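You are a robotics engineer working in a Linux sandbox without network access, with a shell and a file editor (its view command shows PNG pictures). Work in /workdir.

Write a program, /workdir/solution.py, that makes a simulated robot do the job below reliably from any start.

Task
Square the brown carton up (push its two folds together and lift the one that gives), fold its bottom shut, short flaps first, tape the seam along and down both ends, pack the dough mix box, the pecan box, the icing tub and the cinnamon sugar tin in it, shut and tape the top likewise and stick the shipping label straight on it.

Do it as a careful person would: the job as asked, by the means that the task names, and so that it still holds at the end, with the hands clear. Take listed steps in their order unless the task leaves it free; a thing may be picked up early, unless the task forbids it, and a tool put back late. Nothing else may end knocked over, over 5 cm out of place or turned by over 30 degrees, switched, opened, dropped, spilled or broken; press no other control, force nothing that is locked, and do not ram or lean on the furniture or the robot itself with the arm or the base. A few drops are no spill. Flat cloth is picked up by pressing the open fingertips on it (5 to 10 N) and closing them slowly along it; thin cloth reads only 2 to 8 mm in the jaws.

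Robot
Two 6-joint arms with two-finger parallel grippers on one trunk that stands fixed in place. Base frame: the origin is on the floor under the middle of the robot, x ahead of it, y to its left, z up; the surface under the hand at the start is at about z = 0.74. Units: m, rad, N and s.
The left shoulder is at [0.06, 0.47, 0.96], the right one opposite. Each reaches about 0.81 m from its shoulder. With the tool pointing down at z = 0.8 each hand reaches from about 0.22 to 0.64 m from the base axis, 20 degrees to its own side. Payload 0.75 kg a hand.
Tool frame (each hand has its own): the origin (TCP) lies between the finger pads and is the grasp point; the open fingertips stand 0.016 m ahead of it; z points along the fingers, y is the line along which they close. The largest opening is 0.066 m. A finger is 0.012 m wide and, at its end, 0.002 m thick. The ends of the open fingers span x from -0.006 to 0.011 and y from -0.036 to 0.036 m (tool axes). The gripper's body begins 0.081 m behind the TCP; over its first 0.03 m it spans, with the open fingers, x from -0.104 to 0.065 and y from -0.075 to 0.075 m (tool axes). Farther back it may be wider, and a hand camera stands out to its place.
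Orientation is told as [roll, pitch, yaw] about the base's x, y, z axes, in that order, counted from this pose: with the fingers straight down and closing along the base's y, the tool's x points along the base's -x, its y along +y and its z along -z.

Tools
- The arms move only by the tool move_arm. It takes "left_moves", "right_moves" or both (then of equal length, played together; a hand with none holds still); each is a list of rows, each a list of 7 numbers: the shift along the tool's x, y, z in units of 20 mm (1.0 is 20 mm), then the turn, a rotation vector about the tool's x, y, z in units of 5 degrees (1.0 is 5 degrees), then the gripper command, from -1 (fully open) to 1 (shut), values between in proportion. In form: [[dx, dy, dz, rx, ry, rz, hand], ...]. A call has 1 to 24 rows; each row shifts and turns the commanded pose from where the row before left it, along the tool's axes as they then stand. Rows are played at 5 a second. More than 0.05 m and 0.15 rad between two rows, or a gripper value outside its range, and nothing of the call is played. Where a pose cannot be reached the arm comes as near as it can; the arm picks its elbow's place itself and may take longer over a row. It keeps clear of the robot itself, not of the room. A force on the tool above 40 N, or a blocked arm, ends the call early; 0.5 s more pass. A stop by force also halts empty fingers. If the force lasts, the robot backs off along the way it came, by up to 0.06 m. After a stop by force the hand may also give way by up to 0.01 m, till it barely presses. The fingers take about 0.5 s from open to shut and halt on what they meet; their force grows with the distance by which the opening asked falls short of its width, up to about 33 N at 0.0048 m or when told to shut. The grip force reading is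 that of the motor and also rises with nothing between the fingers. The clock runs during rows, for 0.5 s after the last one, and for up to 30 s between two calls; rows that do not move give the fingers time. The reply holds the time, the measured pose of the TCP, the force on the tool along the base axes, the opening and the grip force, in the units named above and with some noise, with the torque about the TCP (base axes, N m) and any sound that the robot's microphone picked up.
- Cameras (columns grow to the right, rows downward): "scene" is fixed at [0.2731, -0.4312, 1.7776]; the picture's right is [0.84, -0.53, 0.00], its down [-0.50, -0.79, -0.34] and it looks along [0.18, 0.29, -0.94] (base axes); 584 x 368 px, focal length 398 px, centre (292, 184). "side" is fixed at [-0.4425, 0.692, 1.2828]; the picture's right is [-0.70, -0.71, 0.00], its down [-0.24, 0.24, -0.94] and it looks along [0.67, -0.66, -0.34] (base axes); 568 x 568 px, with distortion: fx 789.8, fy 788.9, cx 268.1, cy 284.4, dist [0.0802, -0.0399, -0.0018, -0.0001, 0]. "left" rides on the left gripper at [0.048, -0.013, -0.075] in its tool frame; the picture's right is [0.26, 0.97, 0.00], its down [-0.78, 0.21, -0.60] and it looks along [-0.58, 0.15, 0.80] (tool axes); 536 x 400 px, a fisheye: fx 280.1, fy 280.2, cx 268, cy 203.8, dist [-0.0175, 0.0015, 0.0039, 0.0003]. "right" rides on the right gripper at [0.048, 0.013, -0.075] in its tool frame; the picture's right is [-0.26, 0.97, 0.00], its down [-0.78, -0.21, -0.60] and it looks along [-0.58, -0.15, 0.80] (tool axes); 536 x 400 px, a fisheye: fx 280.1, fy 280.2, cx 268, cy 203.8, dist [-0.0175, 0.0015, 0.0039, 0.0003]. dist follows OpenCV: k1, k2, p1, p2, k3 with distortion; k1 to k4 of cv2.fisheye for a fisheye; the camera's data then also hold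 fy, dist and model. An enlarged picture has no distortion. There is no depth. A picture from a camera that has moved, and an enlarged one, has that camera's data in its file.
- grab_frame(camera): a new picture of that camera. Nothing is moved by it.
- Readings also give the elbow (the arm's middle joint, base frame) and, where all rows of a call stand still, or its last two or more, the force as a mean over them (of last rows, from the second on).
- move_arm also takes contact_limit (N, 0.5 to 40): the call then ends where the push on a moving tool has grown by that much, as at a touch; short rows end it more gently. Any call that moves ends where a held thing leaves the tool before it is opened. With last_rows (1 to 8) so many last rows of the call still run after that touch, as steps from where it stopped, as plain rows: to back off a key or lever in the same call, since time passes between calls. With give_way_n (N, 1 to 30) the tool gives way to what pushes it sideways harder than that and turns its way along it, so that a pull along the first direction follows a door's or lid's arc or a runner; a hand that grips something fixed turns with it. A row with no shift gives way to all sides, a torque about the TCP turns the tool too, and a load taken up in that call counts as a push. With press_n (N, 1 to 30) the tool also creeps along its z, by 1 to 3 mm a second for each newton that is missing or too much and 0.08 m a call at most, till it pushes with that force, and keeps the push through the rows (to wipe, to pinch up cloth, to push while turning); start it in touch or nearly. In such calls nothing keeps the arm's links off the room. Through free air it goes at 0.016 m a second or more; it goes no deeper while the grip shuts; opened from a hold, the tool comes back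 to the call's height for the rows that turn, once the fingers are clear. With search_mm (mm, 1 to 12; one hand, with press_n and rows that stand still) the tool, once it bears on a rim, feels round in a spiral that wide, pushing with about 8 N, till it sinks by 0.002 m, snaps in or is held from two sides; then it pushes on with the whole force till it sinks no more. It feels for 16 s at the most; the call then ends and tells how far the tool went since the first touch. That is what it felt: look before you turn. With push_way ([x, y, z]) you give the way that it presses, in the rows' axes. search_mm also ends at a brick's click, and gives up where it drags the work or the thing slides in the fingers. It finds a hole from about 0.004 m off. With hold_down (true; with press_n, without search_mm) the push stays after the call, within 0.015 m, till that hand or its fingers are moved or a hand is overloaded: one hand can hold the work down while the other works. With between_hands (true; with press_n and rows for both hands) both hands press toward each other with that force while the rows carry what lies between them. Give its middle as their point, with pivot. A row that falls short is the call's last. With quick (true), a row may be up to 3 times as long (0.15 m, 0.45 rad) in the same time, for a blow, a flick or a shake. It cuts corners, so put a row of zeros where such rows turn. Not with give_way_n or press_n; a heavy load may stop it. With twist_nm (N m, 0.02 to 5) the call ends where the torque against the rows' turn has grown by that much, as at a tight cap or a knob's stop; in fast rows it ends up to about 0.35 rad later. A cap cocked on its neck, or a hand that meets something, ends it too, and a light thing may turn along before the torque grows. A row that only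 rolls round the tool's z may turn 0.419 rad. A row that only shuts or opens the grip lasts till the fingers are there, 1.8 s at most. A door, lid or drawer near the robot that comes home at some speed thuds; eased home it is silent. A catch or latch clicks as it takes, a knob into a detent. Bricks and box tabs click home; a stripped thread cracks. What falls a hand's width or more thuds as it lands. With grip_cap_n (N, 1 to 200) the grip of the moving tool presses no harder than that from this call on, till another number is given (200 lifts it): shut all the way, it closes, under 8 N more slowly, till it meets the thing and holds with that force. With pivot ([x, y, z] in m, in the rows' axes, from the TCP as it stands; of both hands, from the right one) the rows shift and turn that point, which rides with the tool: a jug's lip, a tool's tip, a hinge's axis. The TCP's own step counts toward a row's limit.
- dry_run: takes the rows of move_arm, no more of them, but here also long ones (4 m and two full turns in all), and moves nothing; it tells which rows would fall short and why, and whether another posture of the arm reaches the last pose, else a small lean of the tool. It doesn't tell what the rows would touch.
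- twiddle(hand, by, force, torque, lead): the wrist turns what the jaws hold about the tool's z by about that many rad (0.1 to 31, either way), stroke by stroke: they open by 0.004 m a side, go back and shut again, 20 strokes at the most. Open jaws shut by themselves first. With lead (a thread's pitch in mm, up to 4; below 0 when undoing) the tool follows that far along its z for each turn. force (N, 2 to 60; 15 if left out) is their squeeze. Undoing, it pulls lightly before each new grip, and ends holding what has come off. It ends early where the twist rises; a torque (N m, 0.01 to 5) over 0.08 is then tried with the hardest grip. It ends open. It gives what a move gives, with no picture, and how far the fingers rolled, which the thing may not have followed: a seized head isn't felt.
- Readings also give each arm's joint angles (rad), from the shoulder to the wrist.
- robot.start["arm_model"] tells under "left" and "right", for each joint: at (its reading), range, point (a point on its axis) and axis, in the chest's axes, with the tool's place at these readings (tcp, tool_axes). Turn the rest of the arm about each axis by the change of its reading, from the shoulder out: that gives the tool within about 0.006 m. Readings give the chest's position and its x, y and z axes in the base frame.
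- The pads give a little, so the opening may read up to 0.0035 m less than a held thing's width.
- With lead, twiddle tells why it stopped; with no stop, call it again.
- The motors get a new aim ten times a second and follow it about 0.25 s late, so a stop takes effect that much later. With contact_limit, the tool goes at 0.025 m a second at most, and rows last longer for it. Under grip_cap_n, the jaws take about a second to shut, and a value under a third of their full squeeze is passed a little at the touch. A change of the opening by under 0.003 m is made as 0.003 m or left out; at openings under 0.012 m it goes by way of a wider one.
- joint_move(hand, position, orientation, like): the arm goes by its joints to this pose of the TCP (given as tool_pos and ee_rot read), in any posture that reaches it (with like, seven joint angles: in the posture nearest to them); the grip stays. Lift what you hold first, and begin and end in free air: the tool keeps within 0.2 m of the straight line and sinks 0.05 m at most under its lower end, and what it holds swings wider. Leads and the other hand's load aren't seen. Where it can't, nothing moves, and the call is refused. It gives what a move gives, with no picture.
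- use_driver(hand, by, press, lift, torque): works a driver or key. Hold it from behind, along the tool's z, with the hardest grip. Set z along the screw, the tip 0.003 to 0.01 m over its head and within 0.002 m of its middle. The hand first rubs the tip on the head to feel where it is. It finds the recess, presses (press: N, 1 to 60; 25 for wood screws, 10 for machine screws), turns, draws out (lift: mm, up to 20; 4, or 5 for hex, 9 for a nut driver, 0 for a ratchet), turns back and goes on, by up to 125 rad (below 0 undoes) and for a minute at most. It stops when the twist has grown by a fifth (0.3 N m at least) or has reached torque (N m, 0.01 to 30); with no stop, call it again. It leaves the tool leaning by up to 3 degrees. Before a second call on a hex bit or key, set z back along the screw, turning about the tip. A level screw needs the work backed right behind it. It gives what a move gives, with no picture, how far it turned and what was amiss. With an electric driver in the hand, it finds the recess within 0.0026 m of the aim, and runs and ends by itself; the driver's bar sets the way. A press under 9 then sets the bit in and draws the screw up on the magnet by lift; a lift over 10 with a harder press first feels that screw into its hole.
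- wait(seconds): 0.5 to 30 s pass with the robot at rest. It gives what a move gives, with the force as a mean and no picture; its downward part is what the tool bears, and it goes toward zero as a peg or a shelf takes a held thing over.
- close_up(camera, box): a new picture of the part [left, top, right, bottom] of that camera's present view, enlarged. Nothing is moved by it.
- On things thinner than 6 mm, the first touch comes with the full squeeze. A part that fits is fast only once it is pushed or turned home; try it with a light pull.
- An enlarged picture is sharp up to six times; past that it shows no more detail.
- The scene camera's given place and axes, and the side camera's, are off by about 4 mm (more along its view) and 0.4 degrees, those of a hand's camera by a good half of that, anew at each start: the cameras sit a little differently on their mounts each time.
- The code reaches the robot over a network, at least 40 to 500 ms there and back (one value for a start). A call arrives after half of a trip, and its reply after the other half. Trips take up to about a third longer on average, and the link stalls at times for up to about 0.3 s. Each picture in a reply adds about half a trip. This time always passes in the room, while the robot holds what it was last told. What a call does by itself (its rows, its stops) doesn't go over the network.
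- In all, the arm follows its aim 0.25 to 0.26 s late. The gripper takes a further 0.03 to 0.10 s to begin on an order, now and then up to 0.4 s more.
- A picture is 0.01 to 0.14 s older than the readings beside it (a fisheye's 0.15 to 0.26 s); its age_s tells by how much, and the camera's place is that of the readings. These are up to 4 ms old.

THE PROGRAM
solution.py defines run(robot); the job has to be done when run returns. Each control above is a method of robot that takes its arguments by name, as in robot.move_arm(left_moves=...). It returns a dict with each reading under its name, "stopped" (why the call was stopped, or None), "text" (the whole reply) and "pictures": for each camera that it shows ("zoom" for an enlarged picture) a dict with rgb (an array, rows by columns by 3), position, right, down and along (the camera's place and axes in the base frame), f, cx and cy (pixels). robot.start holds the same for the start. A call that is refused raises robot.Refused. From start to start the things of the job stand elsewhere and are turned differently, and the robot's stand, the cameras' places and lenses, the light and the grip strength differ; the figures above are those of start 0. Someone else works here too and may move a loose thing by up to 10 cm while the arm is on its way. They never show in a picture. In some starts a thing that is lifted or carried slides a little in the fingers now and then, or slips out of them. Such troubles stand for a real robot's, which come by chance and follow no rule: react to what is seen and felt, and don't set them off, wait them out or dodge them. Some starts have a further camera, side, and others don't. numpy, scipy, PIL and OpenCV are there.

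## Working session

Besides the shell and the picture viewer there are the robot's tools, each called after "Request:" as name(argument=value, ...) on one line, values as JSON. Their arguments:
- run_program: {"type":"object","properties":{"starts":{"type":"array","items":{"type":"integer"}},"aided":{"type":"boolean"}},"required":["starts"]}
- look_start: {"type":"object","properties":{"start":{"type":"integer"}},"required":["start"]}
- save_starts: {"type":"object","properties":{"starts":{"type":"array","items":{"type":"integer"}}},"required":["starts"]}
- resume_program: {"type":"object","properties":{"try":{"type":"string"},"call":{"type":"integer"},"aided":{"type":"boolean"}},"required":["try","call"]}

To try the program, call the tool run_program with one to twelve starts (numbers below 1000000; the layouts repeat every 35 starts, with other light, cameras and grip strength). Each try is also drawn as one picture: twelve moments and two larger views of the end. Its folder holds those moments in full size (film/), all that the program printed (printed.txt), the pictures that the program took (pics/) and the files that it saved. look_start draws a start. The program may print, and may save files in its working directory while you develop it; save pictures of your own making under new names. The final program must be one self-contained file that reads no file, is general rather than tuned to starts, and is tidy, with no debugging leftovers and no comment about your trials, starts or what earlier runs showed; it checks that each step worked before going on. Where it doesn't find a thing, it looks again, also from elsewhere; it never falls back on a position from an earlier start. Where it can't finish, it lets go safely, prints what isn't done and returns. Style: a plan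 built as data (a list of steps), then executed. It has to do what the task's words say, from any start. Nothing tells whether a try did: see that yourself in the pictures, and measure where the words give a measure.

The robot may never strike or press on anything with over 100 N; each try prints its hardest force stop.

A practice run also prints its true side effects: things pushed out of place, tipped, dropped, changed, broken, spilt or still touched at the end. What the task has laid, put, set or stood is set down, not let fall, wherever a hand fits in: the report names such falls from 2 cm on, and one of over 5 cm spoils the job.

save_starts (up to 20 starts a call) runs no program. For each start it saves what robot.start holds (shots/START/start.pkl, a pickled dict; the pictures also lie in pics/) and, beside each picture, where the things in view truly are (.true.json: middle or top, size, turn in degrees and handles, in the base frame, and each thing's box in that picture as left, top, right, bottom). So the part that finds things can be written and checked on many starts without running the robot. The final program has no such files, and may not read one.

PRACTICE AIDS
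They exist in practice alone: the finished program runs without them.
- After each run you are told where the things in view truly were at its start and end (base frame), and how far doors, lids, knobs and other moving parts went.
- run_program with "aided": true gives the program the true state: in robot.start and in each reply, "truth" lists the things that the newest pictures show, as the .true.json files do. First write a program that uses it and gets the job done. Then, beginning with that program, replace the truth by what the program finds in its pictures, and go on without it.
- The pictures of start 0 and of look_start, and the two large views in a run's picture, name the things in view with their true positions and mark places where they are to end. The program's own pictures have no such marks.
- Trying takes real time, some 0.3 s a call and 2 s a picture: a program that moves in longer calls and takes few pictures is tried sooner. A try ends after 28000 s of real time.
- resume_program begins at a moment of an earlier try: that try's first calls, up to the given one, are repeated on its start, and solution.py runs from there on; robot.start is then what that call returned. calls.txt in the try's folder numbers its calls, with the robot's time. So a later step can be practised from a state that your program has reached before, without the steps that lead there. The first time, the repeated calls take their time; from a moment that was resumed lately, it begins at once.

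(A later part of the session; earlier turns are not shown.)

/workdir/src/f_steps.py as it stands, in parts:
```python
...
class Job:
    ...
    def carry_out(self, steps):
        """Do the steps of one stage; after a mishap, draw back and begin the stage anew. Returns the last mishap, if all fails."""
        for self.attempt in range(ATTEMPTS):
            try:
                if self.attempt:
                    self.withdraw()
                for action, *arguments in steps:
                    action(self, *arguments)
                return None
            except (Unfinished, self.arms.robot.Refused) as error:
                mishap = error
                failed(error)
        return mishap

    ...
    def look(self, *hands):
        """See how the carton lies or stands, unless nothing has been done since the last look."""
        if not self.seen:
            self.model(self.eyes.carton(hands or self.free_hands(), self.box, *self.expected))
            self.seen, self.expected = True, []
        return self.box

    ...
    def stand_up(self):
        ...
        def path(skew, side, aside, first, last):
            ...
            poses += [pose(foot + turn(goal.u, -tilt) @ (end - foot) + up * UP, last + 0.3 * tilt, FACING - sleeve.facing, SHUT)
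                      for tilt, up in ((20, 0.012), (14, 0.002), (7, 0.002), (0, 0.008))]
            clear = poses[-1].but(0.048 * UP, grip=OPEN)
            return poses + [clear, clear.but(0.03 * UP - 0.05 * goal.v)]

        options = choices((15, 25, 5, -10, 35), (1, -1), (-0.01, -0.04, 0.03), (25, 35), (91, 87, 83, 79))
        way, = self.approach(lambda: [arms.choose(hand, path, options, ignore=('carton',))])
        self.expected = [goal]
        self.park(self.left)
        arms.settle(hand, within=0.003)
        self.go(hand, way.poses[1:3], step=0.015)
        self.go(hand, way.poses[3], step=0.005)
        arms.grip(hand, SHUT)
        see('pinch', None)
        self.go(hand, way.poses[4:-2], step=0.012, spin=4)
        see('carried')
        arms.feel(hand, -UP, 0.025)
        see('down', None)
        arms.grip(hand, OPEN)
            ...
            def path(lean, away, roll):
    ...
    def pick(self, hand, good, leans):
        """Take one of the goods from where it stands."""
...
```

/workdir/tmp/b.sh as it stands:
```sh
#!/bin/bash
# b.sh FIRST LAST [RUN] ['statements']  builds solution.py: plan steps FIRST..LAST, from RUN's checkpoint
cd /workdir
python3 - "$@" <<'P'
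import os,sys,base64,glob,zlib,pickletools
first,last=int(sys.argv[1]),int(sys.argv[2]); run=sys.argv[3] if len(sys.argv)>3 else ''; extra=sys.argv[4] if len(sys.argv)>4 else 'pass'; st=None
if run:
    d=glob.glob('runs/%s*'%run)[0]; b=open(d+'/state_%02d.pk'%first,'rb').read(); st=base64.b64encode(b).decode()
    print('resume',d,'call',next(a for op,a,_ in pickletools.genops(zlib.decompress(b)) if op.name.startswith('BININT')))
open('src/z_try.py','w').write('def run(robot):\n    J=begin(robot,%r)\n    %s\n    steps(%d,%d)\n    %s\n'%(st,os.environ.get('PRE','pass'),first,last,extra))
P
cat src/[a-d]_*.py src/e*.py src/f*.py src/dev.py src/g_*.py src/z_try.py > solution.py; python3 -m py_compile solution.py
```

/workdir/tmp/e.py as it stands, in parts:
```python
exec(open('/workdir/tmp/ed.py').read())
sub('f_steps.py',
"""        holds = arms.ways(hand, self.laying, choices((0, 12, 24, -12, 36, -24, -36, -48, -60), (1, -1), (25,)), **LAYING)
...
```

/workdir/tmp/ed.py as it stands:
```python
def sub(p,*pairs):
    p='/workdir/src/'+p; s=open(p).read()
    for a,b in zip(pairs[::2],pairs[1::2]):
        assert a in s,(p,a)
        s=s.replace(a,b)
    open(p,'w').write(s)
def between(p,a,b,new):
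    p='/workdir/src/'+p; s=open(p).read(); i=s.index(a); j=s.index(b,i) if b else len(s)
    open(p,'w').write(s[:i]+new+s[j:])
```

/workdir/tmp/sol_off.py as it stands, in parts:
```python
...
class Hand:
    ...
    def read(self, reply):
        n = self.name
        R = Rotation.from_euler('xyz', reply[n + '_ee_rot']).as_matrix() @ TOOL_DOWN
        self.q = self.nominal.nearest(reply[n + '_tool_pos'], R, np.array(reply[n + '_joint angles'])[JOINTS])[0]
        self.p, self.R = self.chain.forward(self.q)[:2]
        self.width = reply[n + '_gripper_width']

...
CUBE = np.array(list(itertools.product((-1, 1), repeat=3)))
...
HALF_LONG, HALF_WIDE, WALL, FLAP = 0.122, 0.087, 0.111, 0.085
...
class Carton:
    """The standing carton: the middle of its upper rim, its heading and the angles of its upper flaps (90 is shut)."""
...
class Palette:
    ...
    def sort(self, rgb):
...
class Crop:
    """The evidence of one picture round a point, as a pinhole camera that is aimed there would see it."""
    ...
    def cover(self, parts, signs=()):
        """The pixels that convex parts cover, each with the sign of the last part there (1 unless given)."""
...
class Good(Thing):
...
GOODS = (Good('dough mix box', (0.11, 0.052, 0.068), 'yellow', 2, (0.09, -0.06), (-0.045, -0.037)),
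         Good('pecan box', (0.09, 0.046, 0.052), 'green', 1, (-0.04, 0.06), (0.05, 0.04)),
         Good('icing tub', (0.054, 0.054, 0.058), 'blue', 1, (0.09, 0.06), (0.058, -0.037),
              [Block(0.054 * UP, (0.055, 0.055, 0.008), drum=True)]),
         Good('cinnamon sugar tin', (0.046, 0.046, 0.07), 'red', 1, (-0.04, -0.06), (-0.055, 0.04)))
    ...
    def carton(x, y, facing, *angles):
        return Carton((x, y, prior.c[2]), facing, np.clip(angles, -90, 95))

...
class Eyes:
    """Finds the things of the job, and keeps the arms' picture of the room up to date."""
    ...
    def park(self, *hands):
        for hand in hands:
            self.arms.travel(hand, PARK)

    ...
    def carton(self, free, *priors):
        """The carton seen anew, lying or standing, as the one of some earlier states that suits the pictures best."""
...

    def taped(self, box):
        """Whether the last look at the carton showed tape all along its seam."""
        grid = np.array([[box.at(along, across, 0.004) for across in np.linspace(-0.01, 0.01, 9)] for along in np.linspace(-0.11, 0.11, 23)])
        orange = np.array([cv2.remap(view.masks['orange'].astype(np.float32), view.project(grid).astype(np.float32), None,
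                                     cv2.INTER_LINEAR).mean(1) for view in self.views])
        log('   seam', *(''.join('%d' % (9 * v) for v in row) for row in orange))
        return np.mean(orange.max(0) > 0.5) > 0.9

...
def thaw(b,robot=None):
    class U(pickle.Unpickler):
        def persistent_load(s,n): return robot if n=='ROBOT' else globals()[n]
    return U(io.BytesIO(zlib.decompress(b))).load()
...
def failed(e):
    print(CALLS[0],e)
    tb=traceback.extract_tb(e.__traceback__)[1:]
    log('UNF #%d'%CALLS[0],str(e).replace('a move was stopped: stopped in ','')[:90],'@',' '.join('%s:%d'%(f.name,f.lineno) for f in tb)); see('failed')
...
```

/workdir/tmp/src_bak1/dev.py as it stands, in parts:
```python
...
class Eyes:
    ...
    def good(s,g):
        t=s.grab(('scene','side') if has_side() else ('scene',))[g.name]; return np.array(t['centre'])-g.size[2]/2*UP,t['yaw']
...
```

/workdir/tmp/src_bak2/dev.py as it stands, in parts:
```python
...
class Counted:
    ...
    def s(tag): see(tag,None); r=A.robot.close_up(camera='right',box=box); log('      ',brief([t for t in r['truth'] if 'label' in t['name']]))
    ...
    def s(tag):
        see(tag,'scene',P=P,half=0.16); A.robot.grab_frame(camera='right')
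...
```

```bash
cd /workdir; for r in 124_start58:585 128_start128:529 128_start145:117 129_start112:115 129_start145:696 134_start239:477; do d=${r%:*}; c=${r#*:}; echo "--- $d"; grep -B2 -A4 "UNF #$c" runs/$d/log.txt | cut -c1-210; done; ls runs/134_start239/pics | grep png | sed -n '/^5[0-3]/p' | tr '\n' ' '
```

```text
--- 124_start58
0.124 -0.026 #577 vuz[  9 122 -42] lag[-2  0  8] w22.6  GUN2,237,55/t93
off #579 vuz[  5 195  79] lag[ 2 -3  4] w22.6 *snap GUN-4,262,212/t91
UNF #585 the right arm was stopped on its way: stopped (right hand): the held thing left the tool;  @ tape:1848 park:989 travel:543 <genexpr>:543 jump:326
failed #586 |r e[0 0 0] F[0 2 2] w0.0  *thud GUN-533,-336,-168/t178
   Carton [ 0.414 -0.17  50.96  90.    90.    90.    90.   ] [0.92 0.04 0.12] | BOX357,-241,881/y-39/t90 lw92
   tape gun [ 0.3242 -0.7906 35.    ] 0.36 0.20
   MOVED tape gun [-0.0959 -0.2107  0.    ]
--- 128_start128
   tape gun [ 0.4248 -0.5807  6.9   ] 0.53 0.09
gun r (0,0,5) m1.94
UNF #529 row 8 (right hand): the held thing left the tool; the commanded pose is now the measured o @ fetch_gun:1795 take_gun:1784 go:1208 move:1205
failed #530 |l e[0 0 0] F[ 1  1 -2] w66.0 |r e[0 0 0] F[ 4 -2  0] w0.0   
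   Carton [ 0.413 -0.188 54.88  90.    90.    90.    90.   ] [0.91 0.06 0.12] | BOX359,-258,881/y-36/t90 lw92
   tape gun [ 0.4091 -0.5998  7.5   ] 0.60 0.12
   MOVED tape gun [-0.0157 -0.019   0.    ]
--- 128_start145
== 1 set the dough mix box aside #81
== 2 set the pecan box aside #105
UNF #117 row 5 (left hand): the held thing left the tool; the commanded pose is now the measured on @ relay:1740 pick:1708 go:1208 move:1205
failed #119 |l e[0 0 0] F[-2  0  0] w10.2   BOX501,-125,742/y-102/t0 FEED595,162/y-115
== 3 set the icing tub aside #144
== 4 set the cinnamon sugar tin aside #166
== 5 square the carton #191
--- 129_start112
== 1 set the dough mix box aside #81
== 2 set the pecan box aside #104
UNF #115 the left arm was stopped on its way: stopped (left hand): the held thing left the tool; th @ relay:1742 set_aside:1734 enter:553 travel:543 <genexpr>:543 jump:326
failed #117 |l e[0 0 0] F[-1  1 -1] w21.1   BOX516,-155,742/y-101/t0 FEED579,178/y-98
== 3 set the icing tub aside #144
== 4 set the cinnamon sugar tin aside #168
== 5 square the carton #191
--- 129_start145
0.124 -0.026 #687 vuz[  7 123 -39] lag[0 0 7] w22.5  GUN8,233,57/t93
off #689 vuz[  5 194  79] lag[ 2 -1  5] w22.5 *snap BOX398,-257,881/y-37/t90 GUN3,255,211/t92
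UNF #696 the right arm was stopped on its way: stopped (right hand): the held thing left the tool;  @ return_gun:1918 travel:543 <genexpr>:543 jump:326
failed #697 |r e[0 0 0] F[-9  2 -1] w0.0   GUN-354,-236,-167/t0
   Carton [ 0.448 -0.185 54.    90.    90.    90.    90.   ] [0.94 0.04 0.18] | BOX398,-257,881/y-37/t90 lw92
gun r (0,0,15) m2.00
   gun back [0.0007 0.003  0.    ] 0.49999999999999956
--- 134_start239
0.130 -0.026 #469 vuz[ 21 127 -41] lag[-2  0  9] w22.8  GUN-3,237,55/t94
off #471 vuz[ 16 198  79] lag[ 3 -1  5] w22.8 *snap GUN-9,257,211/t90
UNF #477 the right arm was stopped on its way: stopped (right hand): the held thing left the tool;  @ return_gun:1958 travel:543 <genexpr>:543 jump:324
failed #478 |r e[0 0 0] F[ 0  1 -5] w0.0  *thud GUN-404,-368,-151/t90
   Carton [ 0.412 -0.184 52.96  90.    90.    90.    90.   ] [0.94 0.03 0.09] | BOX357,-261,881/y-37/t90 lw92
   tape gun [ 0.5168 -0.7479 95.9   ] 0.38 0.06
   tape gun [  0.5219  -0.7453 103.7   ] 0.38 0.06
527_zoom.png 537_zoom.png 
```

```bash
cd /workdir; python3 - <<'P'
exec(open('/workdir/tmp/ed.py').read())
sub('e3_eyes.py','''    def taped(self, box):''','''    def packed(self, box, good):
        """Whether one of the goods shows in the open carton."""
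        self.park(*self.arms.hands)
        view = self.cameras.look('scene', box.c, 0.18)
        opening = Crop(view, view.masks[good.colours[0]].astype(np.float32), box.c, 0.18)
        inside = opening.cover([box.c + (CUBE * (HALF_WIDE, HALF_LONG, 0)) @ box.R.T]) > 0
        log('   packed', good.name, opening.values[inside].mean())
        return opening.values[inside].mean() > 0.015

    def taped(self, box):''')
sub('f_steps.py','''        self.park(self.left)
        self.pick(hand, good, (-12,))
''','''        if self.attempt and not hand.weight and self.eyes.packed(self.box, good):
            return
        self.park(self.left)
        self.pick(hand, good, (-12,))
''')
P
tmp/b.sh 0 21; cp solution.py tmp/sol_off.py
cat > tmp/t_pk.py <<'P'
import os,glob,sys
os.chdir('/workdir/tmp'); exec(open('sol_off.py').read()); R=[]
def log(*a): R.append(a[-1])
for d in sorted(glob.glob('../runs/134*')):
    if not os.path.exists(d+'/state_17.pk'): continue
    n13,_=thaw(open(d+'/state_13.pk','rb').read()); n17,Jb=thaw(open(d+'/state_17.pk','rb').read()); fs=sorted(glob.glob(d+'/view_*_Carton.pk')); num=lambda f:int(f.split('view_')[1][:4])
    out=d[-3:]
    for f in ([f for f in fs if num(f)<=n13][-1],[f for f in fs if num(f)>n17][0]):
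        D=thaw(open(f,'rb').read()); v=D['views'][0]; v.masks=Jb.eyes.cameras.palettes['scene'].sort(v.rgb); Jb.eyes.cameras.look=lambda *a:v; Jb.eyes.park=lambda *a:0
        R.clear(); [Eyes.packed(Jb.eyes,Carton((*D['x'][:2],0.853),D['x'][2]),g) for g in GOODS]; out+=' | '+' '.join('%.3f'%r for r in R)
    print(out)
P
python3 tmp/t_pk.py
```

```text
214 | 0.000 0.000 0.000 0.000 | 0.140 0.058 0.037 0.057
216 | 0.000 0.000 0.000 0.000 | 0.089 0.073 0.037 0.038
218 | 0.000 0.000 0.000 0.000 | 0.132 0.060 0.043 0.052
219 | 0.000 0.000 0.000 0.000 | 0.117 0.071 0.037 0.037
224 | 0.000 0.000 0.000 0.000 | 0.044 0.060 0.000 0.042
226 | 0.000 0.000 0.000 0.000 | 0.026 0.074 0.041 0.035
228 | 0.000 0.000 0.000 0.000 | 0.125 0.079 0.044 0.053
231 | 0.000 0.000 0.000 0.000 | 0.127 0.065 0.023 0.055
232 | 0.000 0.000 0.000 0.000 | 0.117 0.074 0.027 0.039
241 | 0.000 0.000 0.000 0.000 | 0.111 0.045 0.032 0.039
```

```bash
cd /workdir; python3 - <<'P'
exec(open('/workdir/tmp/ed.py').read())
between('e3_eyes.py','    def packed(','    def taped(','''    def packed(self, box, good):
        """Whether the last look at the open carton showed one of the goods in it."""
        opening = [box.c + (CUBE * (HALF_WIDE, HALF_LONG, 0)) @ box.R.T]
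        crops = [Crop(view, view.masks[good.colours[0]].astype(np.float32), box.c, 0.18) for view in self.views]
        log('   packed', good.name, [crop.values[crop.cover(opening) > 0].mean() for crop in crops])
        return any(crop.values[crop.cover(opening) > 0].mean() > 0.012 for crop in crops)

''')
sub('f_steps.py','self.eyes.packed(self.box, good)','self.eyes.packed(self.look(), good)')
P
tmp/b.sh 0 21; cp solution.py tmp/sol_off.py
cat > tmp/t_pk.py <<'P'
import os,glob,sys
os.chdir('/workdir/tmp'); exec(open('sol_off.py').read()); R=[]
def log(*a): R.append(a[-1])
for d in sorted(glob.glob('../runs/134*')):
    if not os.path.exists(d+'/state_17.pk'): continue
    n13,_=thaw(open(d+'/state_13.pk','rb').read()); n17,Jb=thaw(open(d+'/state_17.pk','rb').read()); fs=sorted(glob.glob(d+'/view_*_Carton.pk')); num=lambda f:int(f.split('view_')[1][:4])
    out=d[-3:]
    for f in ([f for f in fs if num(f)<=n13][-1],[f for f in fs if num(f)>n17][0]):
        D=thaw(open(f,'rb').read()); Jb.eyes.views=D['views']
        for v,c in zip(D['views'],('scene','left','right')): v.masks=Jb.eyes.cameras.palettes[c].sort(v.rgb)
        R.clear(); [Eyes.packed(Jb.eyes,Carton((*D['x'][:2],0.853),D['x'][2]),g) for g in GOODS]; out+=' | '+' '.join('/'.join('%.0f'%(1000*x) for x in r) for r in R)
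    print(out)
P
python3 tmp/t_pk.py
```

```text
214 | 0/0/0 0/0/0 0/0/0 0/0/0 | 140/54/0 58/0/0 37/0/0 57/31/24
216 | 0/0/0 0/0/0 0/0/0 0/1/0 | 89/53/0 73/0/19 37/0/0 38/31/34
218 | 0/0/0 0/0/0 0/0/0 0/0/0 | 132/53/0 60/0/23 43/0/0 52/29/32
219 | 0/0/0 0/0/0 0/0/0 0/0/0 | 117/54/0 71/0/8 37/0/0 37/28/24
224 | 0/0/0 0/0/0 0/0/0 0/0/0 | 44/58/0 60/0/4 0/0/0 42/31/23
226 | 0/0/0 0/0/0 0/0/0 0/0/0 | 26/55/0 74/0/0 41/0/0 35/32/17
228 | 0/0/0 0/0/0 0/0/0 0/0/0 | 125/56/0 79/0/13 44/0/0 53/29/30
231 | 0/0/0 0/0/0 0/0/0 0/0/0 | 127/58/0 65/0/18 23/0/0 55/31/30
232 | 0/0/0 0/0/0 0/0/0 0/0/0 | 117/65/0 74/0/4 27/0/0 39/35/26
241 | 0/0/0 0/0/0 0/0/0 0/0/0 | 111/59/0 45/0/23 32/0/0 39/32/32
```

```bash
cd /workdir; python3 - <<'P'
exec(open('/workdir/tmp/ed.py').read())
sub('f_steps.py','''                mishap = error
''','''                mishap = error
                print('Setback: %s.' % error)
''')
sub('dev.py',"    print(CALLS[0],e)\n","    print(CALLS[0])\n")
P
tmp/b.sh 0 21; cp solution.py tmp/sol_off.py; S='[3,8,21]' SOL=sol_off.py python3 tmp/off.py "$(cat tmp/lab.txt)"; tmp/final.sh; cp solution.py tmp/final_v2.py
```

```text
3 10 bad 0 min 3.8 |180 lay_label:2055 go:1257 move:1252 5s
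8 34 bad 0 min 2.6 |190 lay_label:2055 go:1257 move:1252 3s
21 5 bad 0 min 3.9 |189 lay_label:2055 go:1257 move:1252 4s
undefined set()
unused ['run'] ['RADIUS', '_']
unread attrs []
imports unused []
2102 lines; longest 146
```

Request:
run_program(starts=[248,250,253,256,260,262,269,270,271,273,275,279], aided=false)

```text
start 248: the program ran to its end; ended at 1964 s after 1126 calls; force stops 0; side effects: none; picture: runs/135_start248/film.png
truly, at the start (base frame, m): dough mix box middle [0.44, 0.23, 0.779], turned -87.0 degrees; brown carton inside top [0.408, -0.084, 0.828], turned -89.0 degrees; pecan box middle [0.348, 0.135, 0.771], turned -87.0 degrees; icing tub middle [0.35, 0.255, 0.774], turned -90.0 degrees; cinnamon sugar tin middle [0.44, 0.115, 0.78], turned -90.0 degrees; shipping label middle [0.556, 0.182, 0.815], turned -80.0 degrees; brown carton left bottom flap middle [0.362, -0.049, 0.749], turned to 0.0 degrees (shut 90.0, open 0.0); brown carton front bottom flap middle [0.359, -0.084, 0.742], turned to 0.0 degrees (shut 90.0, open 0.0); brown carton left wall middle [0.457, -0.048, 0.749], turned to 2.0 degrees (shut 90.0, open 0.0); brown carton back bottom flap middle [0.361, -0.254, 0.752], turned to 0.0 degrees (shut 90.0, open 0.0); brown carton back wall middle [0.46, -0.253, 0.752], turned to 178.0 degrees (shut 90.0, open 0.0); brown carton left top flap middle [0.552, -0.047, 0.749], turned to 0.0 degrees (shut 90.0, open 0.0); brown carton right bottom flap middle [0.365, -0.289, 0.745], turned to -0.0 degrees (shut 90.0, open 0.0); brown carton front top flap middle [0.556, -0.082, 0.742], turned to 0.0 degrees (shut 90.0, open 0.0); packing board middle [0.394, 0.187, 0.742], turned -90.0 degrees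; brown carton right wall middle [0.46, -0.288, 0.745], turned to 2.0 degrees (shut 90.0, open 0.0)
truly, at the end (base frame, m): brown carton middle [0.463, -0.116, 0.797], turned -45.0 degrees; dough mix box middle [0.403, -0.239, 0.781], turned 135.0 degrees; brown carton inside top [0.401, -0.177, 0.748], turned -45.0 degrees; pecan box middle [0.394, -0.114, 0.773], turned 135.0 degrees; icing tub middle [0.336, -0.159, 0.776], turned 135.0 degrees; cinnamon sugar tin middle [0.467, -0.188, 0.782], turned -46.0 degrees; shipping label middle [0.376, -0.204, 0.855], turned -135.0 degrees; brown carton back top flap middle [0.367, -0.204, 0.853], turned to 90.1 degrees (shut 90.0, open 0.0); brown carton back wall middle [0.336, -0.234, 0.797], turned to 88.6 degrees (shut 90.0, open 0.0); brown carton right top flap middle [0.456, -0.23, 0.849], turned to 89.9 degrees (shut 90.0, open 0.0); red tape gun middle [0.487, -0.486, 0.769], turned -22.0 degrees; brown carton right wall middle [0.485, -0.262, 0.797], turned to 91.4 degrees (shut 90.0, open 0.0); brown carton left top flap middle [0.344, -0.12, 0.849], turned to 89.9 degrees (shut 90.0, open 0.0); brown carton front top flap middle [0.432, -0.146, 0.853], turned to 90.2 degrees (shut 90.0, open 0.0); brown carton back bottom flap middle [0.367, -0.204, 0.742], turned to 90.0 degrees (shut 90.0, open 0.0); brown carton right bottom flap middle [0.456, -0.23, 0.745], turned to 89.7 degrees (shut 90.0, open 0.0)
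truly, parts that move: brown carton left bottom flap turns from 90 (shut) to 0 (open) degrees: 0 at the start, 0 to 108 on the way, 89.7 at the end; brown carton front bottom flap turns from 90 (shut) to 0 (open) degrees: 0 at the start, -0.2 to 90.3 on the way, 90 at the end; brown carton left wall turns from 90 (shut) to 0 (open) degrees: 2 at the start, 2 to 135 on the way, 91.4 at the end; brown carton back bottom flap turns from 90 (shut) to 0 (open) degrees: 0 at the start, -27.3 to 90.3 on the way, 90 at the end; brown carton back wall turns from 90 (shut) to 0 (open) degrees: 178 at the start, 45 to 178 on the way, 88.6 at the end; brown carton left top flap turns from 90 (shut) to 0 (open) degrees: 0 at the start, 0 to 104.5 on the way, 89.9 at the end; brown carton right bottom flap turns from 90 (shut) to 0 (open) degrees: -0 at the start, -0.1 to 99.6 on the way, 89.7 at the end; brown carton front top flap turns from 90 (shut) to 0 (open) degrees: 0 at the start, -44.9 to 90.3 on the way, 90.2 at the end
Setback: the fold does not give.
Setback: the table is not felt beside the carton.
Setback: the table is not felt beside the carton.
The carton is packed, taped and labelled.

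start 250: the program ran to its end; ended at 1316 s after 990 calls; force stops 0; side effects: none; picture: runs/135_start250/film.png
truly, at the start (base frame, m): brown carton middle [0.501, -0.125, 0.742], turned -102.0 degrees; dough mix box middle [0.433, 0.224, 0.779], turned -92.0 degrees; brown carton inside top [0.452, -0.115, 0.828], turned -102.0 degrees; pecan box middle [0.333, 0.137, 0.771], turned -92.0 degrees; icing tub middle [0.346, 0.256, 0.774], turned -95.0 degrees; cinnamon sugar tin middle [0.423, 0.109, 0.78], turned -95.0 degrees; shipping label middle [0.571, 0.173, 0.815], turned -115.0 degrees; brown carton left bottom flap middle [0.415, -0.071, 0.749], turned to 0.0 degrees (shut 90.0, open 0.0); brown carton front bottom flap middle [0.404, -0.104, 0.742], turned to 0.0 degrees (shut 90.0, open 0.0); brown carton back bottom flap middle [0.369, -0.271, 0.752], turned to 0.0 degrees (shut 90.0, open 0.0); brown carton left wall middle [0.508, -0.091, 0.749], turned to 2.0 degrees (shut 90.0, open 0.0); packing board middle [0.384, 0.185, 0.742], turned -95.0 degrees; brown carton back wall middle [0.465, -0.291, 0.752], turned to 178.0 degrees (shut 90.0, open 0.0); brown carton left top flap middle [0.601, -0.11, 0.749], turned to 0.0 degrees (shut 90.0, open 0.0); brown carton front top flap middle [0.597, -0.145, 0.742], turned to 0.0 degrees (shut 90.0, open 0.0); brown carton back top flap middle [0.562, -0.312, 0.752], turned to 0.0 degrees (shut 90.0, open 0.0)
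truly, at the end (base frame, m): brown carton middle [0.457, -0.113, 0.797], turned -42.0 degrees; dough mix box middle [0.408, -0.239, 0.781], turned 140.0 degrees; brown carton inside top [0.399, -0.177, 0.748], turned -42.0 degrees; pecan box middle [0.39, -0.111, 0.773], turned 139.0 degrees; icing tub middle [0.335, -0.164, 0.776], turned -136.0 degrees; cinnamon sugar tin middle [0.471, -0.184, 0.782], turned 42.0 degrees; shipping label middle [0.372, -0.206, 0.855], turned -132.0 degrees; brown carton back top flap middle [0.367, -0.207, 0.853], turned to 90.1 degrees (shut 90.0, open 0.0); brown carton back wall middle [0.338, -0.239, 0.797], turned to 88.7 degrees (shut 90.0, open 0.0); brown carton right top flap middle [0.456, -0.228, 0.849], turned to 90.0 degrees (shut 90.0, open 0.0); brown carton right wall middle [0.488, -0.258, 0.797], turned to 91.3 degrees (shut 90.0, open 0.0); red tape gun middle [0.507, -0.568, 0.769], turned 1.0 degrees; brown carton left top flap middle [0.338, -0.124, 0.849], turned to 90.0 degrees (shut 90.0, open 0.0); brown carton front top flap middle [0.428, -0.145, 0.853], turned to 90.2 degrees (shut 90.0, open 0.0); brown carton back bottom flap middle [0.367, -0.207, 0.742], turned to 90.0 degrees (shut 90.0, open 0.0); packing board middle [0.384, 0.185, 0.742], turned -95.0 degrees
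truly, parts that move: brown carton left bottom flap turns from 90 (shut) to 0 (open) degrees: 0 at the start, 0 to 103.8 on the way, 89.7 at the end; brown carton front bottom flap turns from 90 (shut) to 0 (open) degrees: 0 at the start, -0.3 to 90.3 on the way, 90 at the end; brown carton back bottom flap turns from 90 (shut) to 0 (open) degrees: 0 at the start, -26.5 to 90.3 on the way, 90 at the end; brown carton left wall turns from 90 (shut) to 0 (open) degrees: 2 at the start, 2 to 135 on the way, 91.3 at the end; brown carton back wall turns from 90 (shut) to 0 (open) degrees: 178 at the start, 45 to 178 on the way, 88.7 at the end; brown carton left top flap turns from 90 (shut) to 0 (open) degrees: 0 at the start, -1.4 to 101.6 on the way, 90 at the end; brown carton front top flap turns from 90 (shut) to 0 (open) degrees: 0 at the start, -46.6 to 90.3 on the way, 90.2 at the end; brown carton back top flap turns from 90 (shut) to 0 (open) degrees: 0 at the start, -52.2 to 90.3 on the way, 90.1 at the end
The carton is packed, taped and labelled.

start 253: the simulator could not run this start; take another

start 256: the program ran to its end; ended at 1291 s after 814 calls; force stops 0; side effects: kit pecans is still touched; kit icing is still touched; kit sugar is still touched; picture: runs/135_start256/film.png
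truly, at the start (base frame, m): brown carton middle [0.41, -0.135, 0.742], turned -90.0 degrees; dough mix box middle [0.417, 0.149, 0.779], turned -82.0 degrees; brown carton inside top [0.36, -0.135, 0.828], turned -90.0 degrees; pecan box middle [0.333, 0.047, 0.771], turned -82.0 degrees; icing tub middle [0.326, 0.166, 0.774], turned -85.0 degrees; cinnamon sugar tin middle [0.427, 0.034, 0.78], turned -85.0 degrees; shipping label middle [0.514, 0.11, 0.815], turned -90.0 degrees; brown carton left wall middle [0.41, -0.1, 0.749], turned to 2.0 degrees (shut 90.0, open 0.0); brown carton back wall middle [0.41, -0.305, 0.752], turned to 178.0 degrees (shut 90.0, open 0.0); brown carton front bottom flap middle [0.311, -0.135, 0.742], turned to 0.0 degrees (shut 90.0, open 0.0); brown carton left bottom flap middle [0.315, -0.1, 0.749], turned to 0.0 degrees (shut 90.0, open 0.0); brown carton front top flap middle [0.509, -0.135, 0.742], turned to 0.0 degrees (shut 90.0, open 0.0); brown carton back bottom flap middle [0.311, -0.305, 0.752], turned to 0.0 degrees (shut 90.0, open 0.0); brown carton left top flap middle [0.505, -0.1, 0.749], turned to 0.0 degrees (shut 90.0, open 0.0); brown carton back top flap middle [0.509, -0.305, 0.752], turned to 0.0 degrees (shut 90.0, open 0.0); brown carton right wall middle [0.41, -0.34, 0.745], turned to 2.0 degrees (shut 90.0, open 0.0)
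truly, at the end (base frame, m): brown carton middle [0.442, -0.122, 0.798], turned -42.0 degrees; dough mix box middle [0.394, -0.245, 0.781], turned -39.0 degrees; brown carton inside top [0.384, -0.186, 0.748], turned -42.0 degrees; pecan box middle [-0.046, 0.063, 0.859], turned -150.0 degrees; icing tub middle [0.083, 0.062, 0.862], turned -145.0 degrees; cinnamon sugar tin middle [-0.046, -0.06, 0.868], turned -145.0 degrees; shipping label middle [0.514, 0.11, 0.815], turned -90.0 degrees; brown carton back top flap middle [0.309, -0.259, 0.892], turned to -24.3 degrees (shut 90.0, open 0.0); brown carton right top flap middle [0.471, -0.266, 0.892], turned to 0.4 degrees (shut 90.0, open 0.0); brown carton back wall middle [0.321, -0.246, 0.797], turned to 87.9 degrees (shut 90.0, open 0.0); red tape gun middle [0.433, -0.561, 0.769], turned 9.0 degrees; brown carton right wall middle [0.471, -0.266, 0.797], turned to 92.1 degrees (shut 90.0, open 0.0); brown carton left top flap middle [0.292, -0.102, 0.892], turned to 1.4 degrees (shut 90.0, open 0.0); brown carton back bottom flap middle [0.35, -0.214, 0.742], turned to 89.9 degrees (shut 90.0, open 0.0); brown carton right bottom flap middle [0.441, -0.236, 0.746], turned to 89.7 degrees (shut 90.0, open 0.0); brown carton front top flap middle [0.454, -0.109, 0.893], turned to -23.0 degrees (shut 90.0, open 0.0)
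truly, parts that move: brown carton left wall turns from 90 (shut) to 0 (open) degrees: 2 at the start, 2 to 135 on the way, 92.1 at the end; brown carton back wall turns from 90 (shut) to 0 (open) degrees: 178 at the start, 45 to 178 on the way, 87.9 at the end; brown carton front bottom flap turns from 90 (shut) to 0 (open) degrees: 0 at the start, -1.3 to 90.3 on the way, 90 at the end; brown carton left bottom flap turns from 90 (shut) to 0 (open) degrees: 0 at the start, 0 to 105.2 on the way, 89.7 at the end; brown carton front top flap turns from 90 (shut) to 0 (open) degrees: 0 at the start, -49.7 to 0.6 on the way, -23 at the end; brown carton back bottom flap turns from 90 (shut) to 0 (open) degrees: 0 at the start, -16.3 to 90.3 on the way, 89.9 at the end; brown carton left top flap turns from 90 (shut) to 0 (open) degrees: 0 at the start, 0 to 1.4 on the way, 1.4 at the end; brown carton back top flap turns from 90 (shut) to 0 (open) degrees: 0 at the start, -52.5 to 1.7 on the way, -24.3 at the end
Setback: the right hand has no free way within its reach.
Setback: the right hand has no free way within its reach.
Setback: the right hand has no free way within its reach.
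Setback: the right hand has no free way within its reach.
Setback: the right hand has no free way within its reach.
Could not pack the pecan box: the right hand has no free way within its reach.
Not done: pack the pecan box; pack the icing tub; pack the cinnamon sugar tin; fold the top; tape the top; stick the label on; press the label down.

start 260: the program ran to its end; ended at 1300 s after 965 calls; force stops 0; side effects: none; picture: runs/135_start260/film.png
truly, at the start (base frame, m): brown carton middle [0.41, -0.185, 0.742], turned -90.0 degrees; dough mix box middle [0.396, 0.118, 0.779], turned -87.0 degrees; brown carton inside top [0.36, -0.185, 0.828], turned -90.0 degrees; pecan box middle [0.304, 0.023, 0.771], turned -87.0 degrees; icing tub middle [0.306, 0.143, 0.774], turned -90.0 degrees; cinnamon sugar tin middle [0.396, 0.003, 0.78], turned -90.0 degrees; shipping label middle [0.514, 0.06, 0.815], turned -90.0 degrees; packing board middle [0.35, 0.075, 0.742], turned -90.0 degrees; label feeder middle [0.54, 0.06, 0.777], turned -90.0 degrees; brown carton left bottom flap middle [0.315, -0.15, 0.749], turned to 0.0 degrees (shut 90.0, open 0.0); brown carton front bottom flap middle [0.311, -0.185, 0.742], turned to 0.0 degrees (shut 90.0, open 0.0); brown carton left wall middle [0.41, -0.15, 0.749], turned to 2.0 degrees (shut 90.0, open 0.0); brown carton back bottom flap middle [0.311, -0.355, 0.752], turned to 0.0 degrees (shut 90.0, open 0.0); brown carton back wall middle [0.41, -0.355, 0.752], turned to 178.0 degrees (shut 90.0, open 0.0); brown carton left top flap middle [0.505, -0.15, 0.749], turned to 0.0 degrees (shut 90.0, open 0.0); brown carton right bottom flap middle [0.315, -0.39, 0.745], turned to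 -0.0 degrees (shut 90.0, open 0.0)
truly, at the end (base frame, m): brown carton middle [0.456, -0.115, 0.797], turned -43.0 degrees; dough mix box middle [0.401, -0.243, 0.781], turned 138.0 degrees; brown carton inside top [0.397, -0.178, 0.748], turned -43.0 degrees; pecan box middle [0.387, -0.121, 0.773], turned 139.0 degrees; icing tub middle [0.332, -0.168, 0.776], turned 171.0 degrees; cinnamon sugar tin middle [0.462, -0.189, 0.782], turned -43.0 degrees; shipping label middle [0.375, -0.209, 0.855], turned -134.0 degrees; brown carton back top flap middle [0.363, -0.206, 0.853], turned to 90.1 degrees (shut 90.0, open 0.0); brown carton back wall middle [0.334, -0.238, 0.797], turned to 88.4 degrees (shut 90.0, open 0.0); brown carton right top flap middle [0.453, -0.229, 0.849], turned to 89.9 degrees (shut 90.0, open 0.0); red tape gun middle [0.44, -0.611, 0.769], turned 11.0 degrees; brown carton right wall middle [0.484, -0.26, 0.797], turned to 91.6 degrees (shut 90.0, open 0.0); brown carton left top flap middle [0.337, -0.123, 0.849], turned to 89.9 degrees (shut 90.0, open 0.0); brown carton front top flap middle [0.427, -0.146, 0.853], turned to 90.2 degrees (shut 90.0, open 0.0); brown carton back bottom flap middle [0.363, -0.206, 0.742], turned to 90.0 degrees (shut 90.0, open 0.0); brown carton right bottom flap middle [0.453, -0.229, 0.745], turned to 89.7 degrees (shut 90.0, open 0.0)
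truly, parts that move: brown carton left bottom flap turns from 90 (shut) to 0 (open) degrees: 0 at the start, 0 to 103 on the way, 89.7 at the end; brown carton front bottom flap turns from 90 (shut) to 0 (open) degrees: 0 at the start, -1.4 to 90.3 on the way, 90 at the end; brown carton left wall turns from 90 (shut) to 0 (open) degrees: 2 at the start, 2 to 135 on the way, 91.6 at the end; brown carton back bottom flap turns from 90 (shut) to 0 (open) degrees: 0 at the start, -23.7 to 90.3 on the way, 90 at the end; brown carton back wall turns from 90 (shut) to 0 (open) degrees: 178 at the start, 45 to 178 on the way, 88.4 at the end; brown carton left top flap turns from 90 (shut) to 0 (open) degrees: 0 at the start, 0 to 102.1 on the way, 89.9 at the end; brown carton right bottom flap turns from 90 (shut) to 0 (open) degrees: -0 at the start, -0 to 97.3 on the way, 89.7 at the end; brown carton front top flap turns from 90 (shut) to 0 (open) degrees: 0 at the start, -47.8 to 90.3 on the way, 90.2 at the end
The carton is packed, taped and labelled.

start 262: the program ran to its end; ended at 2081 s after 1166 calls; force stops 0; side effects: none; picture: runs/135_start262/film.png
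truly, at the start (base frame, m): brown carton middle [0.46, -0.085, 0.742], turned -90.0 degrees; dough mix box middle [0.339, 0.175, 0.779], turned 102.0 degrees; brown carton inside top [0.41, -0.085, 0.828], turned -90.0 degrees; pecan box middle [0.415, 0.284, 0.771], turned 102.0 degrees; icing tub middle [0.432, 0.165, 0.774], turned 99.0 degrees; cinnamon sugar tin middle [0.321, 0.289, 0.78], turned 99.0 degrees; shipping label middle [0.564, 0.16, 0.815], turned -90.0 degrees; packing board middle [0.378, 0.225, 0.742], turned 99.0 degrees; brown carton left bottom flap middle [0.365, -0.05, 0.749], turned to 0.0 degrees (shut 90.0, open 0.0); brown carton front bottom flap middle [0.361, -0.085, 0.742], turned to 0.0 degrees (shut 90.0, open 0.0); brown carton left wall middle [0.46, -0.05, 0.749], turned to 2.0 degrees (shut 90.0, open 0.0); brown carton back bottom flap middle [0.361, -0.255, 0.752], turned to 0.0 degrees (shut 90.0, open 0.0); label feeder middle [0.59, 0.16, 0.777], turned -90.0 degrees; brown carton back wall middle [0.46, -0.255, 0.752], turned to 178.0 degrees (shut 90.0, open 0.0); brown carton right bottom flap middle [0.365, -0.29, 0.745], turned to -0.0 degrees (shut 90.0, open 0.0); brown carton left top flap middle [0.555, -0.05, 0.749], turned to 0.0 degrees (shut 90.0, open 0.0)
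truly, at the end (base frame, m): brown carton middle [0.454, -0.121, 0.797], turned -44.0 degrees; dough mix box middle [0.396, -0.249, 0.781], turned 138.0 degrees; brown carton inside top [0.394, -0.184, 0.748], turned -44.0 degrees; pecan box middle [0.379, -0.12, 0.773], turned -42.0 degrees; icing tub middle [0.326, -0.167, 0.776], turned -3.0 degrees; cinnamon sugar tin middle [0.46, -0.195, 0.782], turned 172.0 degrees; shipping label middle [0.37, -0.211, 0.855], turned -133.0 degrees; brown carton back top flap middle [0.36, -0.212, 0.853], turned to 90.1 degrees (shut 90.0, open 0.0); brown carton back wall middle [0.33, -0.243, 0.797], turned to 88.2 degrees (shut 90.0, open 0.0); brown carton right top flap middle [0.45, -0.235, 0.849], turned to 89.9 degrees (shut 90.0, open 0.0); red tape gun middle [0.489, -0.504, 0.769], turned 13.0 degrees; brown carton right wall middle [0.48, -0.266, 0.797], turned to 91.8 degrees (shut 90.0, open 0.0); brown carton left top flap middle [0.334, -0.129, 0.849], turned to 89.9 degrees (shut 90.0, open 0.0); brown carton front top flap middle [0.424, -0.152, 0.853], turned to 90.2 degrees (shut 90.0, open 0.0); packing board middle [0.378, 0.225, 0.742], turned 99.0 degrees; brown carton back bottom flap middle [0.36, -0.212, 0.742], turned to 90.0 degrees (shut 90.0, open 0.0)
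truly, parts that move: brown carton left bottom flap turns from 90 (shut) to 0 (open) degrees: 0 at the start, 0 to 106 on the way, 89.7 at the end; brown carton front bottom flap turns from 90 (shut) to 0 (open) degrees: 0 at the start, -1.5 to 90.3 on the way, 90 at the end; brown carton left wall turns from 90 (shut) to 0 (open) degrees: 2 at the start, 2 to 135 on the way, 91.8 at the end; brown carton back bottom flap turns from 90 (shut) to 0 (open) degrees: 0 at the start, -15.9 to 90.3 on the way, 90 at the end; brown carton back wall turns from 90 (shut) to 0 (open) degrees: 178 at the start, 45 to 178 on the way, 88.2 at the end; brown carton right bottom flap turns from 90 (shut) to 0 (open) degrees: -0 at the start, -0 to 94.8 on the way, 89.7 at the end; brown carton left top flap turns from 90 (shut) to 0 (open) degrees: 0 at the start, -1.2 to 104.5 on the way, 89.9 at the end; brown carton front top flap turns from 90 (shut) to 0 (open) degrees: 0 at the start, -48.7 to 90.3 on the way, 90.2 at the end
Setback: the seam is not taped all along.
Setback: the carton has not turned over.
The carton is packed, taped and labelled.

start 269: the simulator could not run this start; take another

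start 270: the program ran to its end; ended at 1419 s after 1016 calls; force stops 0; side effects: none; picture: runs/135_start270/film.png
truly, at the start (base frame, m): brown carton middle [0.404, -0.153, 0.742], turned -103.0 degrees; dough mix box middle [0.403, 0.189, 0.779], turned -81.0 degrees; brown carton inside top [0.356, -0.142, 0.828], turned -103.0 degrees; pecan box middle [0.321, 0.086, 0.771], turned -81.0 degrees; icing tub middle [0.311, 0.205, 0.774], turned -84.0 degrees; cinnamon sugar tin middle [0.415, 0.075, 0.78], turned -84.0 degrees; shipping label middle [0.518, 0.093, 0.815], turned -80.0 degrees; packing board middle [0.362, 0.142, 0.742], turned -84.0 degrees; label feeder middle [0.544, 0.097, 0.777], turned -80.0 degrees; brown carton left bottom flap middle [0.32, -0.098, 0.749], turned to 0.0 degrees (shut 90.0, open 0.0); brown carton front bottom flap middle [0.308, -0.131, 0.742], turned to 0.0 degrees (shut 90.0, open 0.0); brown carton left wall middle [0.412, -0.119, 0.749], turned to 2.0 degrees (shut 90.0, open 0.0); brown carton back bottom flap middle [0.269, -0.296, 0.752], turned to 0.0 degrees (shut 90.0, open 0.0); brown carton right bottom flap middle [0.265, -0.331, 0.745], turned to -0.0 degrees (shut 90.0, open 0.0); brown carton back wall middle [0.366, -0.319, 0.752], turned to 178.0 degrees (shut 90.0, open 0.0); brown carton left top flap middle [0.505, -0.141, 0.749], turned to 0.0 degrees (shut 90.0, open 0.0)
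truly, at the end (base frame, m): brown carton middle [0.454, -0.119, 0.797], turned -45.0 degrees; dough mix box middle [0.393, -0.249, 0.781], turned 139.0 degrees; brown carton inside top [0.393, -0.181, 0.748], turned -45.0 degrees; pecan box middle [0.383, -0.12, 0.773], turned 136.0 degrees; icing tub middle [0.326, -0.169, 0.776], turned 171.0 degrees; cinnamon sugar tin middle [0.456, -0.193, 0.782], turned 21.0 degrees; shipping label middle [0.371, -0.209, 0.855], turned -135.0 degrees; brown carton back top flap middle [0.359, -0.209, 0.853], turned to 90.1 degrees (shut 90.0, open 0.0); brown carton back wall middle [0.329, -0.24, 0.797], turned to 88.8 degrees (shut 90.0, open 0.0); red tape gun middle [0.439, -0.569, 0.769], turned 24.0 degrees; brown carton right top flap middle [0.448, -0.234, 0.849], turned to 89.9 degrees (shut 90.0, open 0.0); brown carton right wall middle [0.477, -0.265, 0.797], turned to 91.2 degrees (shut 90.0, open 0.0); brown carton left top flap middle [0.335, -0.125, 0.849], turned to 89.9 degrees (shut 90.0, open 0.0); brown carton front top flap middle [0.423, -0.15, 0.853], turned to 90.2 degrees (shut 90.0, open 0.0); brown carton back bottom flap middle [0.359, -0.209, 0.742], turned to 90.0 degrees (shut 90.0, open 0.0); brown carton right bottom flap middle [0.448, -0.234, 0.745], turned to 89.7 degrees (shut 90.0, open 0.0)
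truly, parts that move: brown carton left bottom flap turns from 90 (shut) to 0 (open) degrees: 0 at the start, 0 to 104.6 on the way, 89.7 at the end; brown carton front bottom flap turns from 90 (shut) to 0 (open) degrees: 0 at the start, -1.4 to 90.3 on the way, 90 at the end; brown carton left wall turns from 90 (shut) to 0 (open) degrees: 2 at the start, 2 to 135 on the way, 91.2 at the end; brown carton back bottom flap turns from 90 (shut) to 0 (open) degrees: 0 at the start, -16.6 to 90.3 on the way, 90 at the end; brown carton right bottom flap turns from 90 (shut) to 0 (open) degrees: -0 at the start, -0 to 99.1 on the way, 89.7 at the end; brown carton back wall turns from 90 (shut) to 0 (open) degrees: 178 at the start, 45 to 178 on the way, 88.8 at the end; brown carton left top flap turns from 90 (shut) to 0 (open) degrees: 0 at the start, -1 to 104.1 on the way, 89.9 at the end; brown carton front top flap turns from 90 (shut) to 0 (open) degrees: 0 at the start, -49.3 to 90.3 on the way, 90.2 at the end
The carton is packed, taped and labelled.

start 271: the program ran to its end; ended at 1672 s after 1026 calls; force stops 0; side effects: none; picture: runs/135_start271/film.png
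truly, at the start (base frame, m): brown carton middle [0.466, -0.108, 0.742], turned -98.0 degrees; dough mix box middle [0.393, 0.233, 0.779], turned -78.0 degrees; brown carton inside top [0.416, -0.101, 0.828], turned -98.0 degrees; pecan box middle [0.317, 0.125, 0.771], turned -78.0 degrees; icing tub middle [0.3, 0.244, 0.774], turned -81.0 degrees; cinnamon sugar tin middle [0.411, 0.12, 0.78], turned -81.0 degrees; shipping label middle [0.512, 0.206, 0.815], turned -90.0 degrees; brown carton left bottom flap middle [0.376, -0.06, 0.749], turned to 0.0 degrees (shut 90.0, open 0.0); brown carton front bottom flap middle [0.368, -0.094, 0.742], turned to 0.0 degrees (shut 90.0, open 0.0); brown carton left wall middle [0.47, -0.073, 0.749], turned to 2.0 degrees (shut 90.0, open 0.0); brown carton back bottom flap middle [0.345, -0.263, 0.752], turned to 0.0 degrees (shut 90.0, open 0.0); packing board middle [0.354, 0.184, 0.742], turned -81.0 degrees; brown carton back wall middle [0.442, -0.276, 0.752], turned to 178.0 degrees (shut 90.0, open 0.0); brown carton right bottom flap middle [0.344, -0.298, 0.745], turned to -0.0 degrees (shut 90.0, open 0.0); label feeder middle [0.538, 0.206, 0.777], turned -90.0 degrees; brown carton left top flap middle [0.564, -0.086, 0.749], turned to 0.0 degrees (shut 90.0, open 0.0)
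truly, at the end (base frame, m): brown carton middle [0.457, -0.12, 0.797], turned -46.0 degrees; dough mix box middle [0.393, -0.248, 0.781], turned -46.0 degrees; brown carton inside top [0.394, -0.18, 0.748], turned -46.0 degrees; pecan box middle [0.385, -0.12, 0.773], turned 135.0 degrees; icing tub middle [0.328, -0.168, 0.776], turned 146.0 degrees; cinnamon sugar tin middle [0.456, -0.2, 0.782], turned 57.0 degrees; shipping label middle [0.366, -0.204, 0.855], turned -136.0 degrees; red tape gun middle [0.425, -0.523, 0.769], turned 22.0 degrees; brown carton back top flap middle [0.36, -0.208, 0.853], turned to 90.1 degrees (shut 90.0, open 0.0); brown carton back wall middle [0.329, -0.237, 0.797], turned to 88.6 degrees (shut 90.0, open 0.0); brown carton right top flap middle [0.448, -0.235, 0.849], turned to 89.9 degrees (shut 90.0, open 0.0); brown carton right wall middle [0.477, -0.267, 0.797], turned to 91.4 degrees (shut 90.0, open 0.0); brown carton front top flap middle [0.426, -0.15, 0.853], turned to 90.2 degrees (shut 90.0, open 0.0); brown carton left top flap middle [0.337, -0.123, 0.849], turned to 89.9 degrees (shut 90.0, open 0.0); brown carton back bottom flap middle [0.36, -0.208, 0.742], turned to 90.0 degrees (shut 90.0, open 0.0); brown carton right bottom flap middle [0.448, -0.235, 0.745], turned to 89.7 degrees (shut 90.0, open 0.0)
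truly, parts that move: brown carton left bottom flap turns from 90 (shut) to 0 (open) degrees: 0 at the start, 0 to 105.9 on the way, 89.7 at the end; brown carton front bottom flap turns from 90 (shut) to 0 (open) degrees: 0 at the start, -1.5 to 90.3 on the way, 90 at the end; brown carton left wall turns from 90 (shut) to 0 (open) degrees: 2 at the start, 2 to 135 on the way, 91.4 at the end; brown carton back bottom flap turns from 90 (shut) to 0 (open) degrees: 0 at the start, -16.8 to 90.3 on the way, 90 at the end; brown carton back wall turns from 90 (shut) to 0 (open) degrees: 178 at the start, 45 to 178 on the way, 88.6 at the end; brown carton right bottom flap turns from 90 (shut) to 0 (open) degrees: -0 at the start, -0 to 98.7 on the way, 89.7 at the end; brown carton left top flap turns from 90 (shut) to 0 (open) degrees: 0 at the start, 0 to 104.6 on the way, 89.9 at the end; brown carton front top flap turns from 90 (shut) to 0 (open) degrees: 0 at the start, -48.1 to 90.3 on the way, 90.2 at the end
Setback: a move was stopped: stopped in row 8 (left hand): the held thing left the tool; the commanded pose is now the measured one.
The carton is packed, taped and labelled.

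start 273: the program ran to its end; ended at 1486 s after 1021 calls; force stops 0; side effects: none; picture: runs/135_start273/film.png
truly, at the start (base frame, m): brown carton middle [0.431, -0.167, 0.742], turned -100.0 degrees; dough mix box middle [0.437, 0.19, 0.779], turned -101.0 degrees; brown carton inside top [0.382, -0.158, 0.828], turned -100.0 degrees; pecan box middle [0.324, 0.12, 0.771], turned -101.0 degrees; icing tub middle [0.356, 0.236, 0.774], turned -104.0 degrees; cinnamon sugar tin middle [0.409, 0.079, 0.78], turned -104.0 degrees; shipping label middle [0.533, 0.118, 0.815], turned -90.0 degrees; brown carton left bottom flap middle [0.344, -0.116, 0.749], turned to 0.0 degrees (shut 90.0, open 0.0); brown carton front bottom flap middle [0.334, -0.15, 0.742], turned to 0.0 degrees (shut 90.0, open 0.0); brown carton left wall middle [0.438, -0.133, 0.749], turned to 2.0 degrees (shut 90.0, open 0.0); packing board middle [0.382, 0.16, 0.742], turned -104.0 degrees; brown carton back bottom flap middle [0.304, -0.317, 0.752], turned to 0.0 degrees (shut 90.0, open 0.0); brown carton left top flap middle [0.531, -0.15, 0.749], turned to 0.0 degrees (shut 90.0, open 0.0); brown carton front top flap middle [0.529, -0.185, 0.742], turned to 0.0 degrees (shut 90.0, open 0.0); brown carton back wall middle [0.401, -0.334, 0.752], turned to 178.0 degrees (shut 90.0, open 0.0); label feeder middle [0.559, 0.118, 0.777], turned -90.0 degrees
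truly, at the end (base frame, m): brown carton middle [0.454, -0.111, 0.797], turned -44.0 degrees; dough mix box middle [0.393, -0.239, 0.781], turned 137.0 degrees; brown carton inside top [0.393, -0.173, 0.748], turned -44.0 degrees; pecan box middle [0.382, -0.113, 0.773], turned 138.0 degrees; icing tub middle [0.326, -0.162, 0.776], turned 124.0 degrees; cinnamon sugar tin middle [0.455, -0.185, 0.782], turned -54.0 degrees; shipping label middle [0.368, -0.201, 0.855], turned -134.0 degrees; brown carton back top flap middle [0.359, -0.201, 0.853], turned to 90.1 degrees (shut 90.0, open 0.0); brown carton back wall middle [0.329, -0.232, 0.797], turned to 88.7 degrees (shut 90.0, open 0.0); brown carton right top flap middle [0.448, -0.226, 0.849], turned to 89.9 degrees (shut 90.0, open 0.0); red tape gun middle [0.483, -0.586, 0.769], turned 22.0 degrees; brown carton right wall middle [0.478, -0.257, 0.797], turned to 91.3 degrees (shut 90.0, open 0.0); brown carton left top flap middle [0.335, -0.117, 0.849], turned to 89.9 degrees (shut 90.0, open 0.0); brown carton front top flap middle [0.424, -0.142, 0.853], turned to 90.2 degrees (shut 90.0, open 0.0); brown carton back bottom flap middle [0.359, -0.201, 0.742], turned to 90.0 degrees (shut 90.0, open 0.0); packing board middle [0.382, 0.16, 0.742], turned -104.0 degrees
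truly, parts that move: brown carton left bottom flap turns from 90 (shut) to 0 (open) degrees: 0 at the start, 0 to 102.7 on the way, 89.7 at the end; brown carton front bottom flap turns from 90 (shut) to 0 (open) degrees: 0 at the start, -1.3 to 90.3 on the way, 90 at the end; brown carton left wall turns from 90 (shut) to 0 (open) degrees: 2 at the start, 2 to 135 on the way, 91.3 at the end; brown carton back bottom flap turns from 90 (shut) to 0 (open) degrees: 0 at the start, -26.5 to 90.3 on the way, 90 at the end; brown carton left top flap turns from 90 (shut) to 0 (open) degrees: 0 at the start, -0.7 to 102.4 on the way, 89.9 at the end; brown carton front top flap turns from 90 (shut) to 0 (open) degrees: 0 at the start, -45.8 to 90.3 on the way, 90.2 at the end; brown carton back wall turns from 90 (shut) to 0 (open) degrees: 178 at the start, 45 to 178 on the way, 88.7 at the end; brown carton back top flap turns from 90 (shut) to 0 (open) degrees: 0 at the start, -52.6 to 90.3 on the way, 90.1 at the end
The carton is packed, taped and labelled.

start 275: the program ran to its end; ended at 1685 s after 1118 calls; force stops 0; side effects: none; picture: runs/135_start275/film.png
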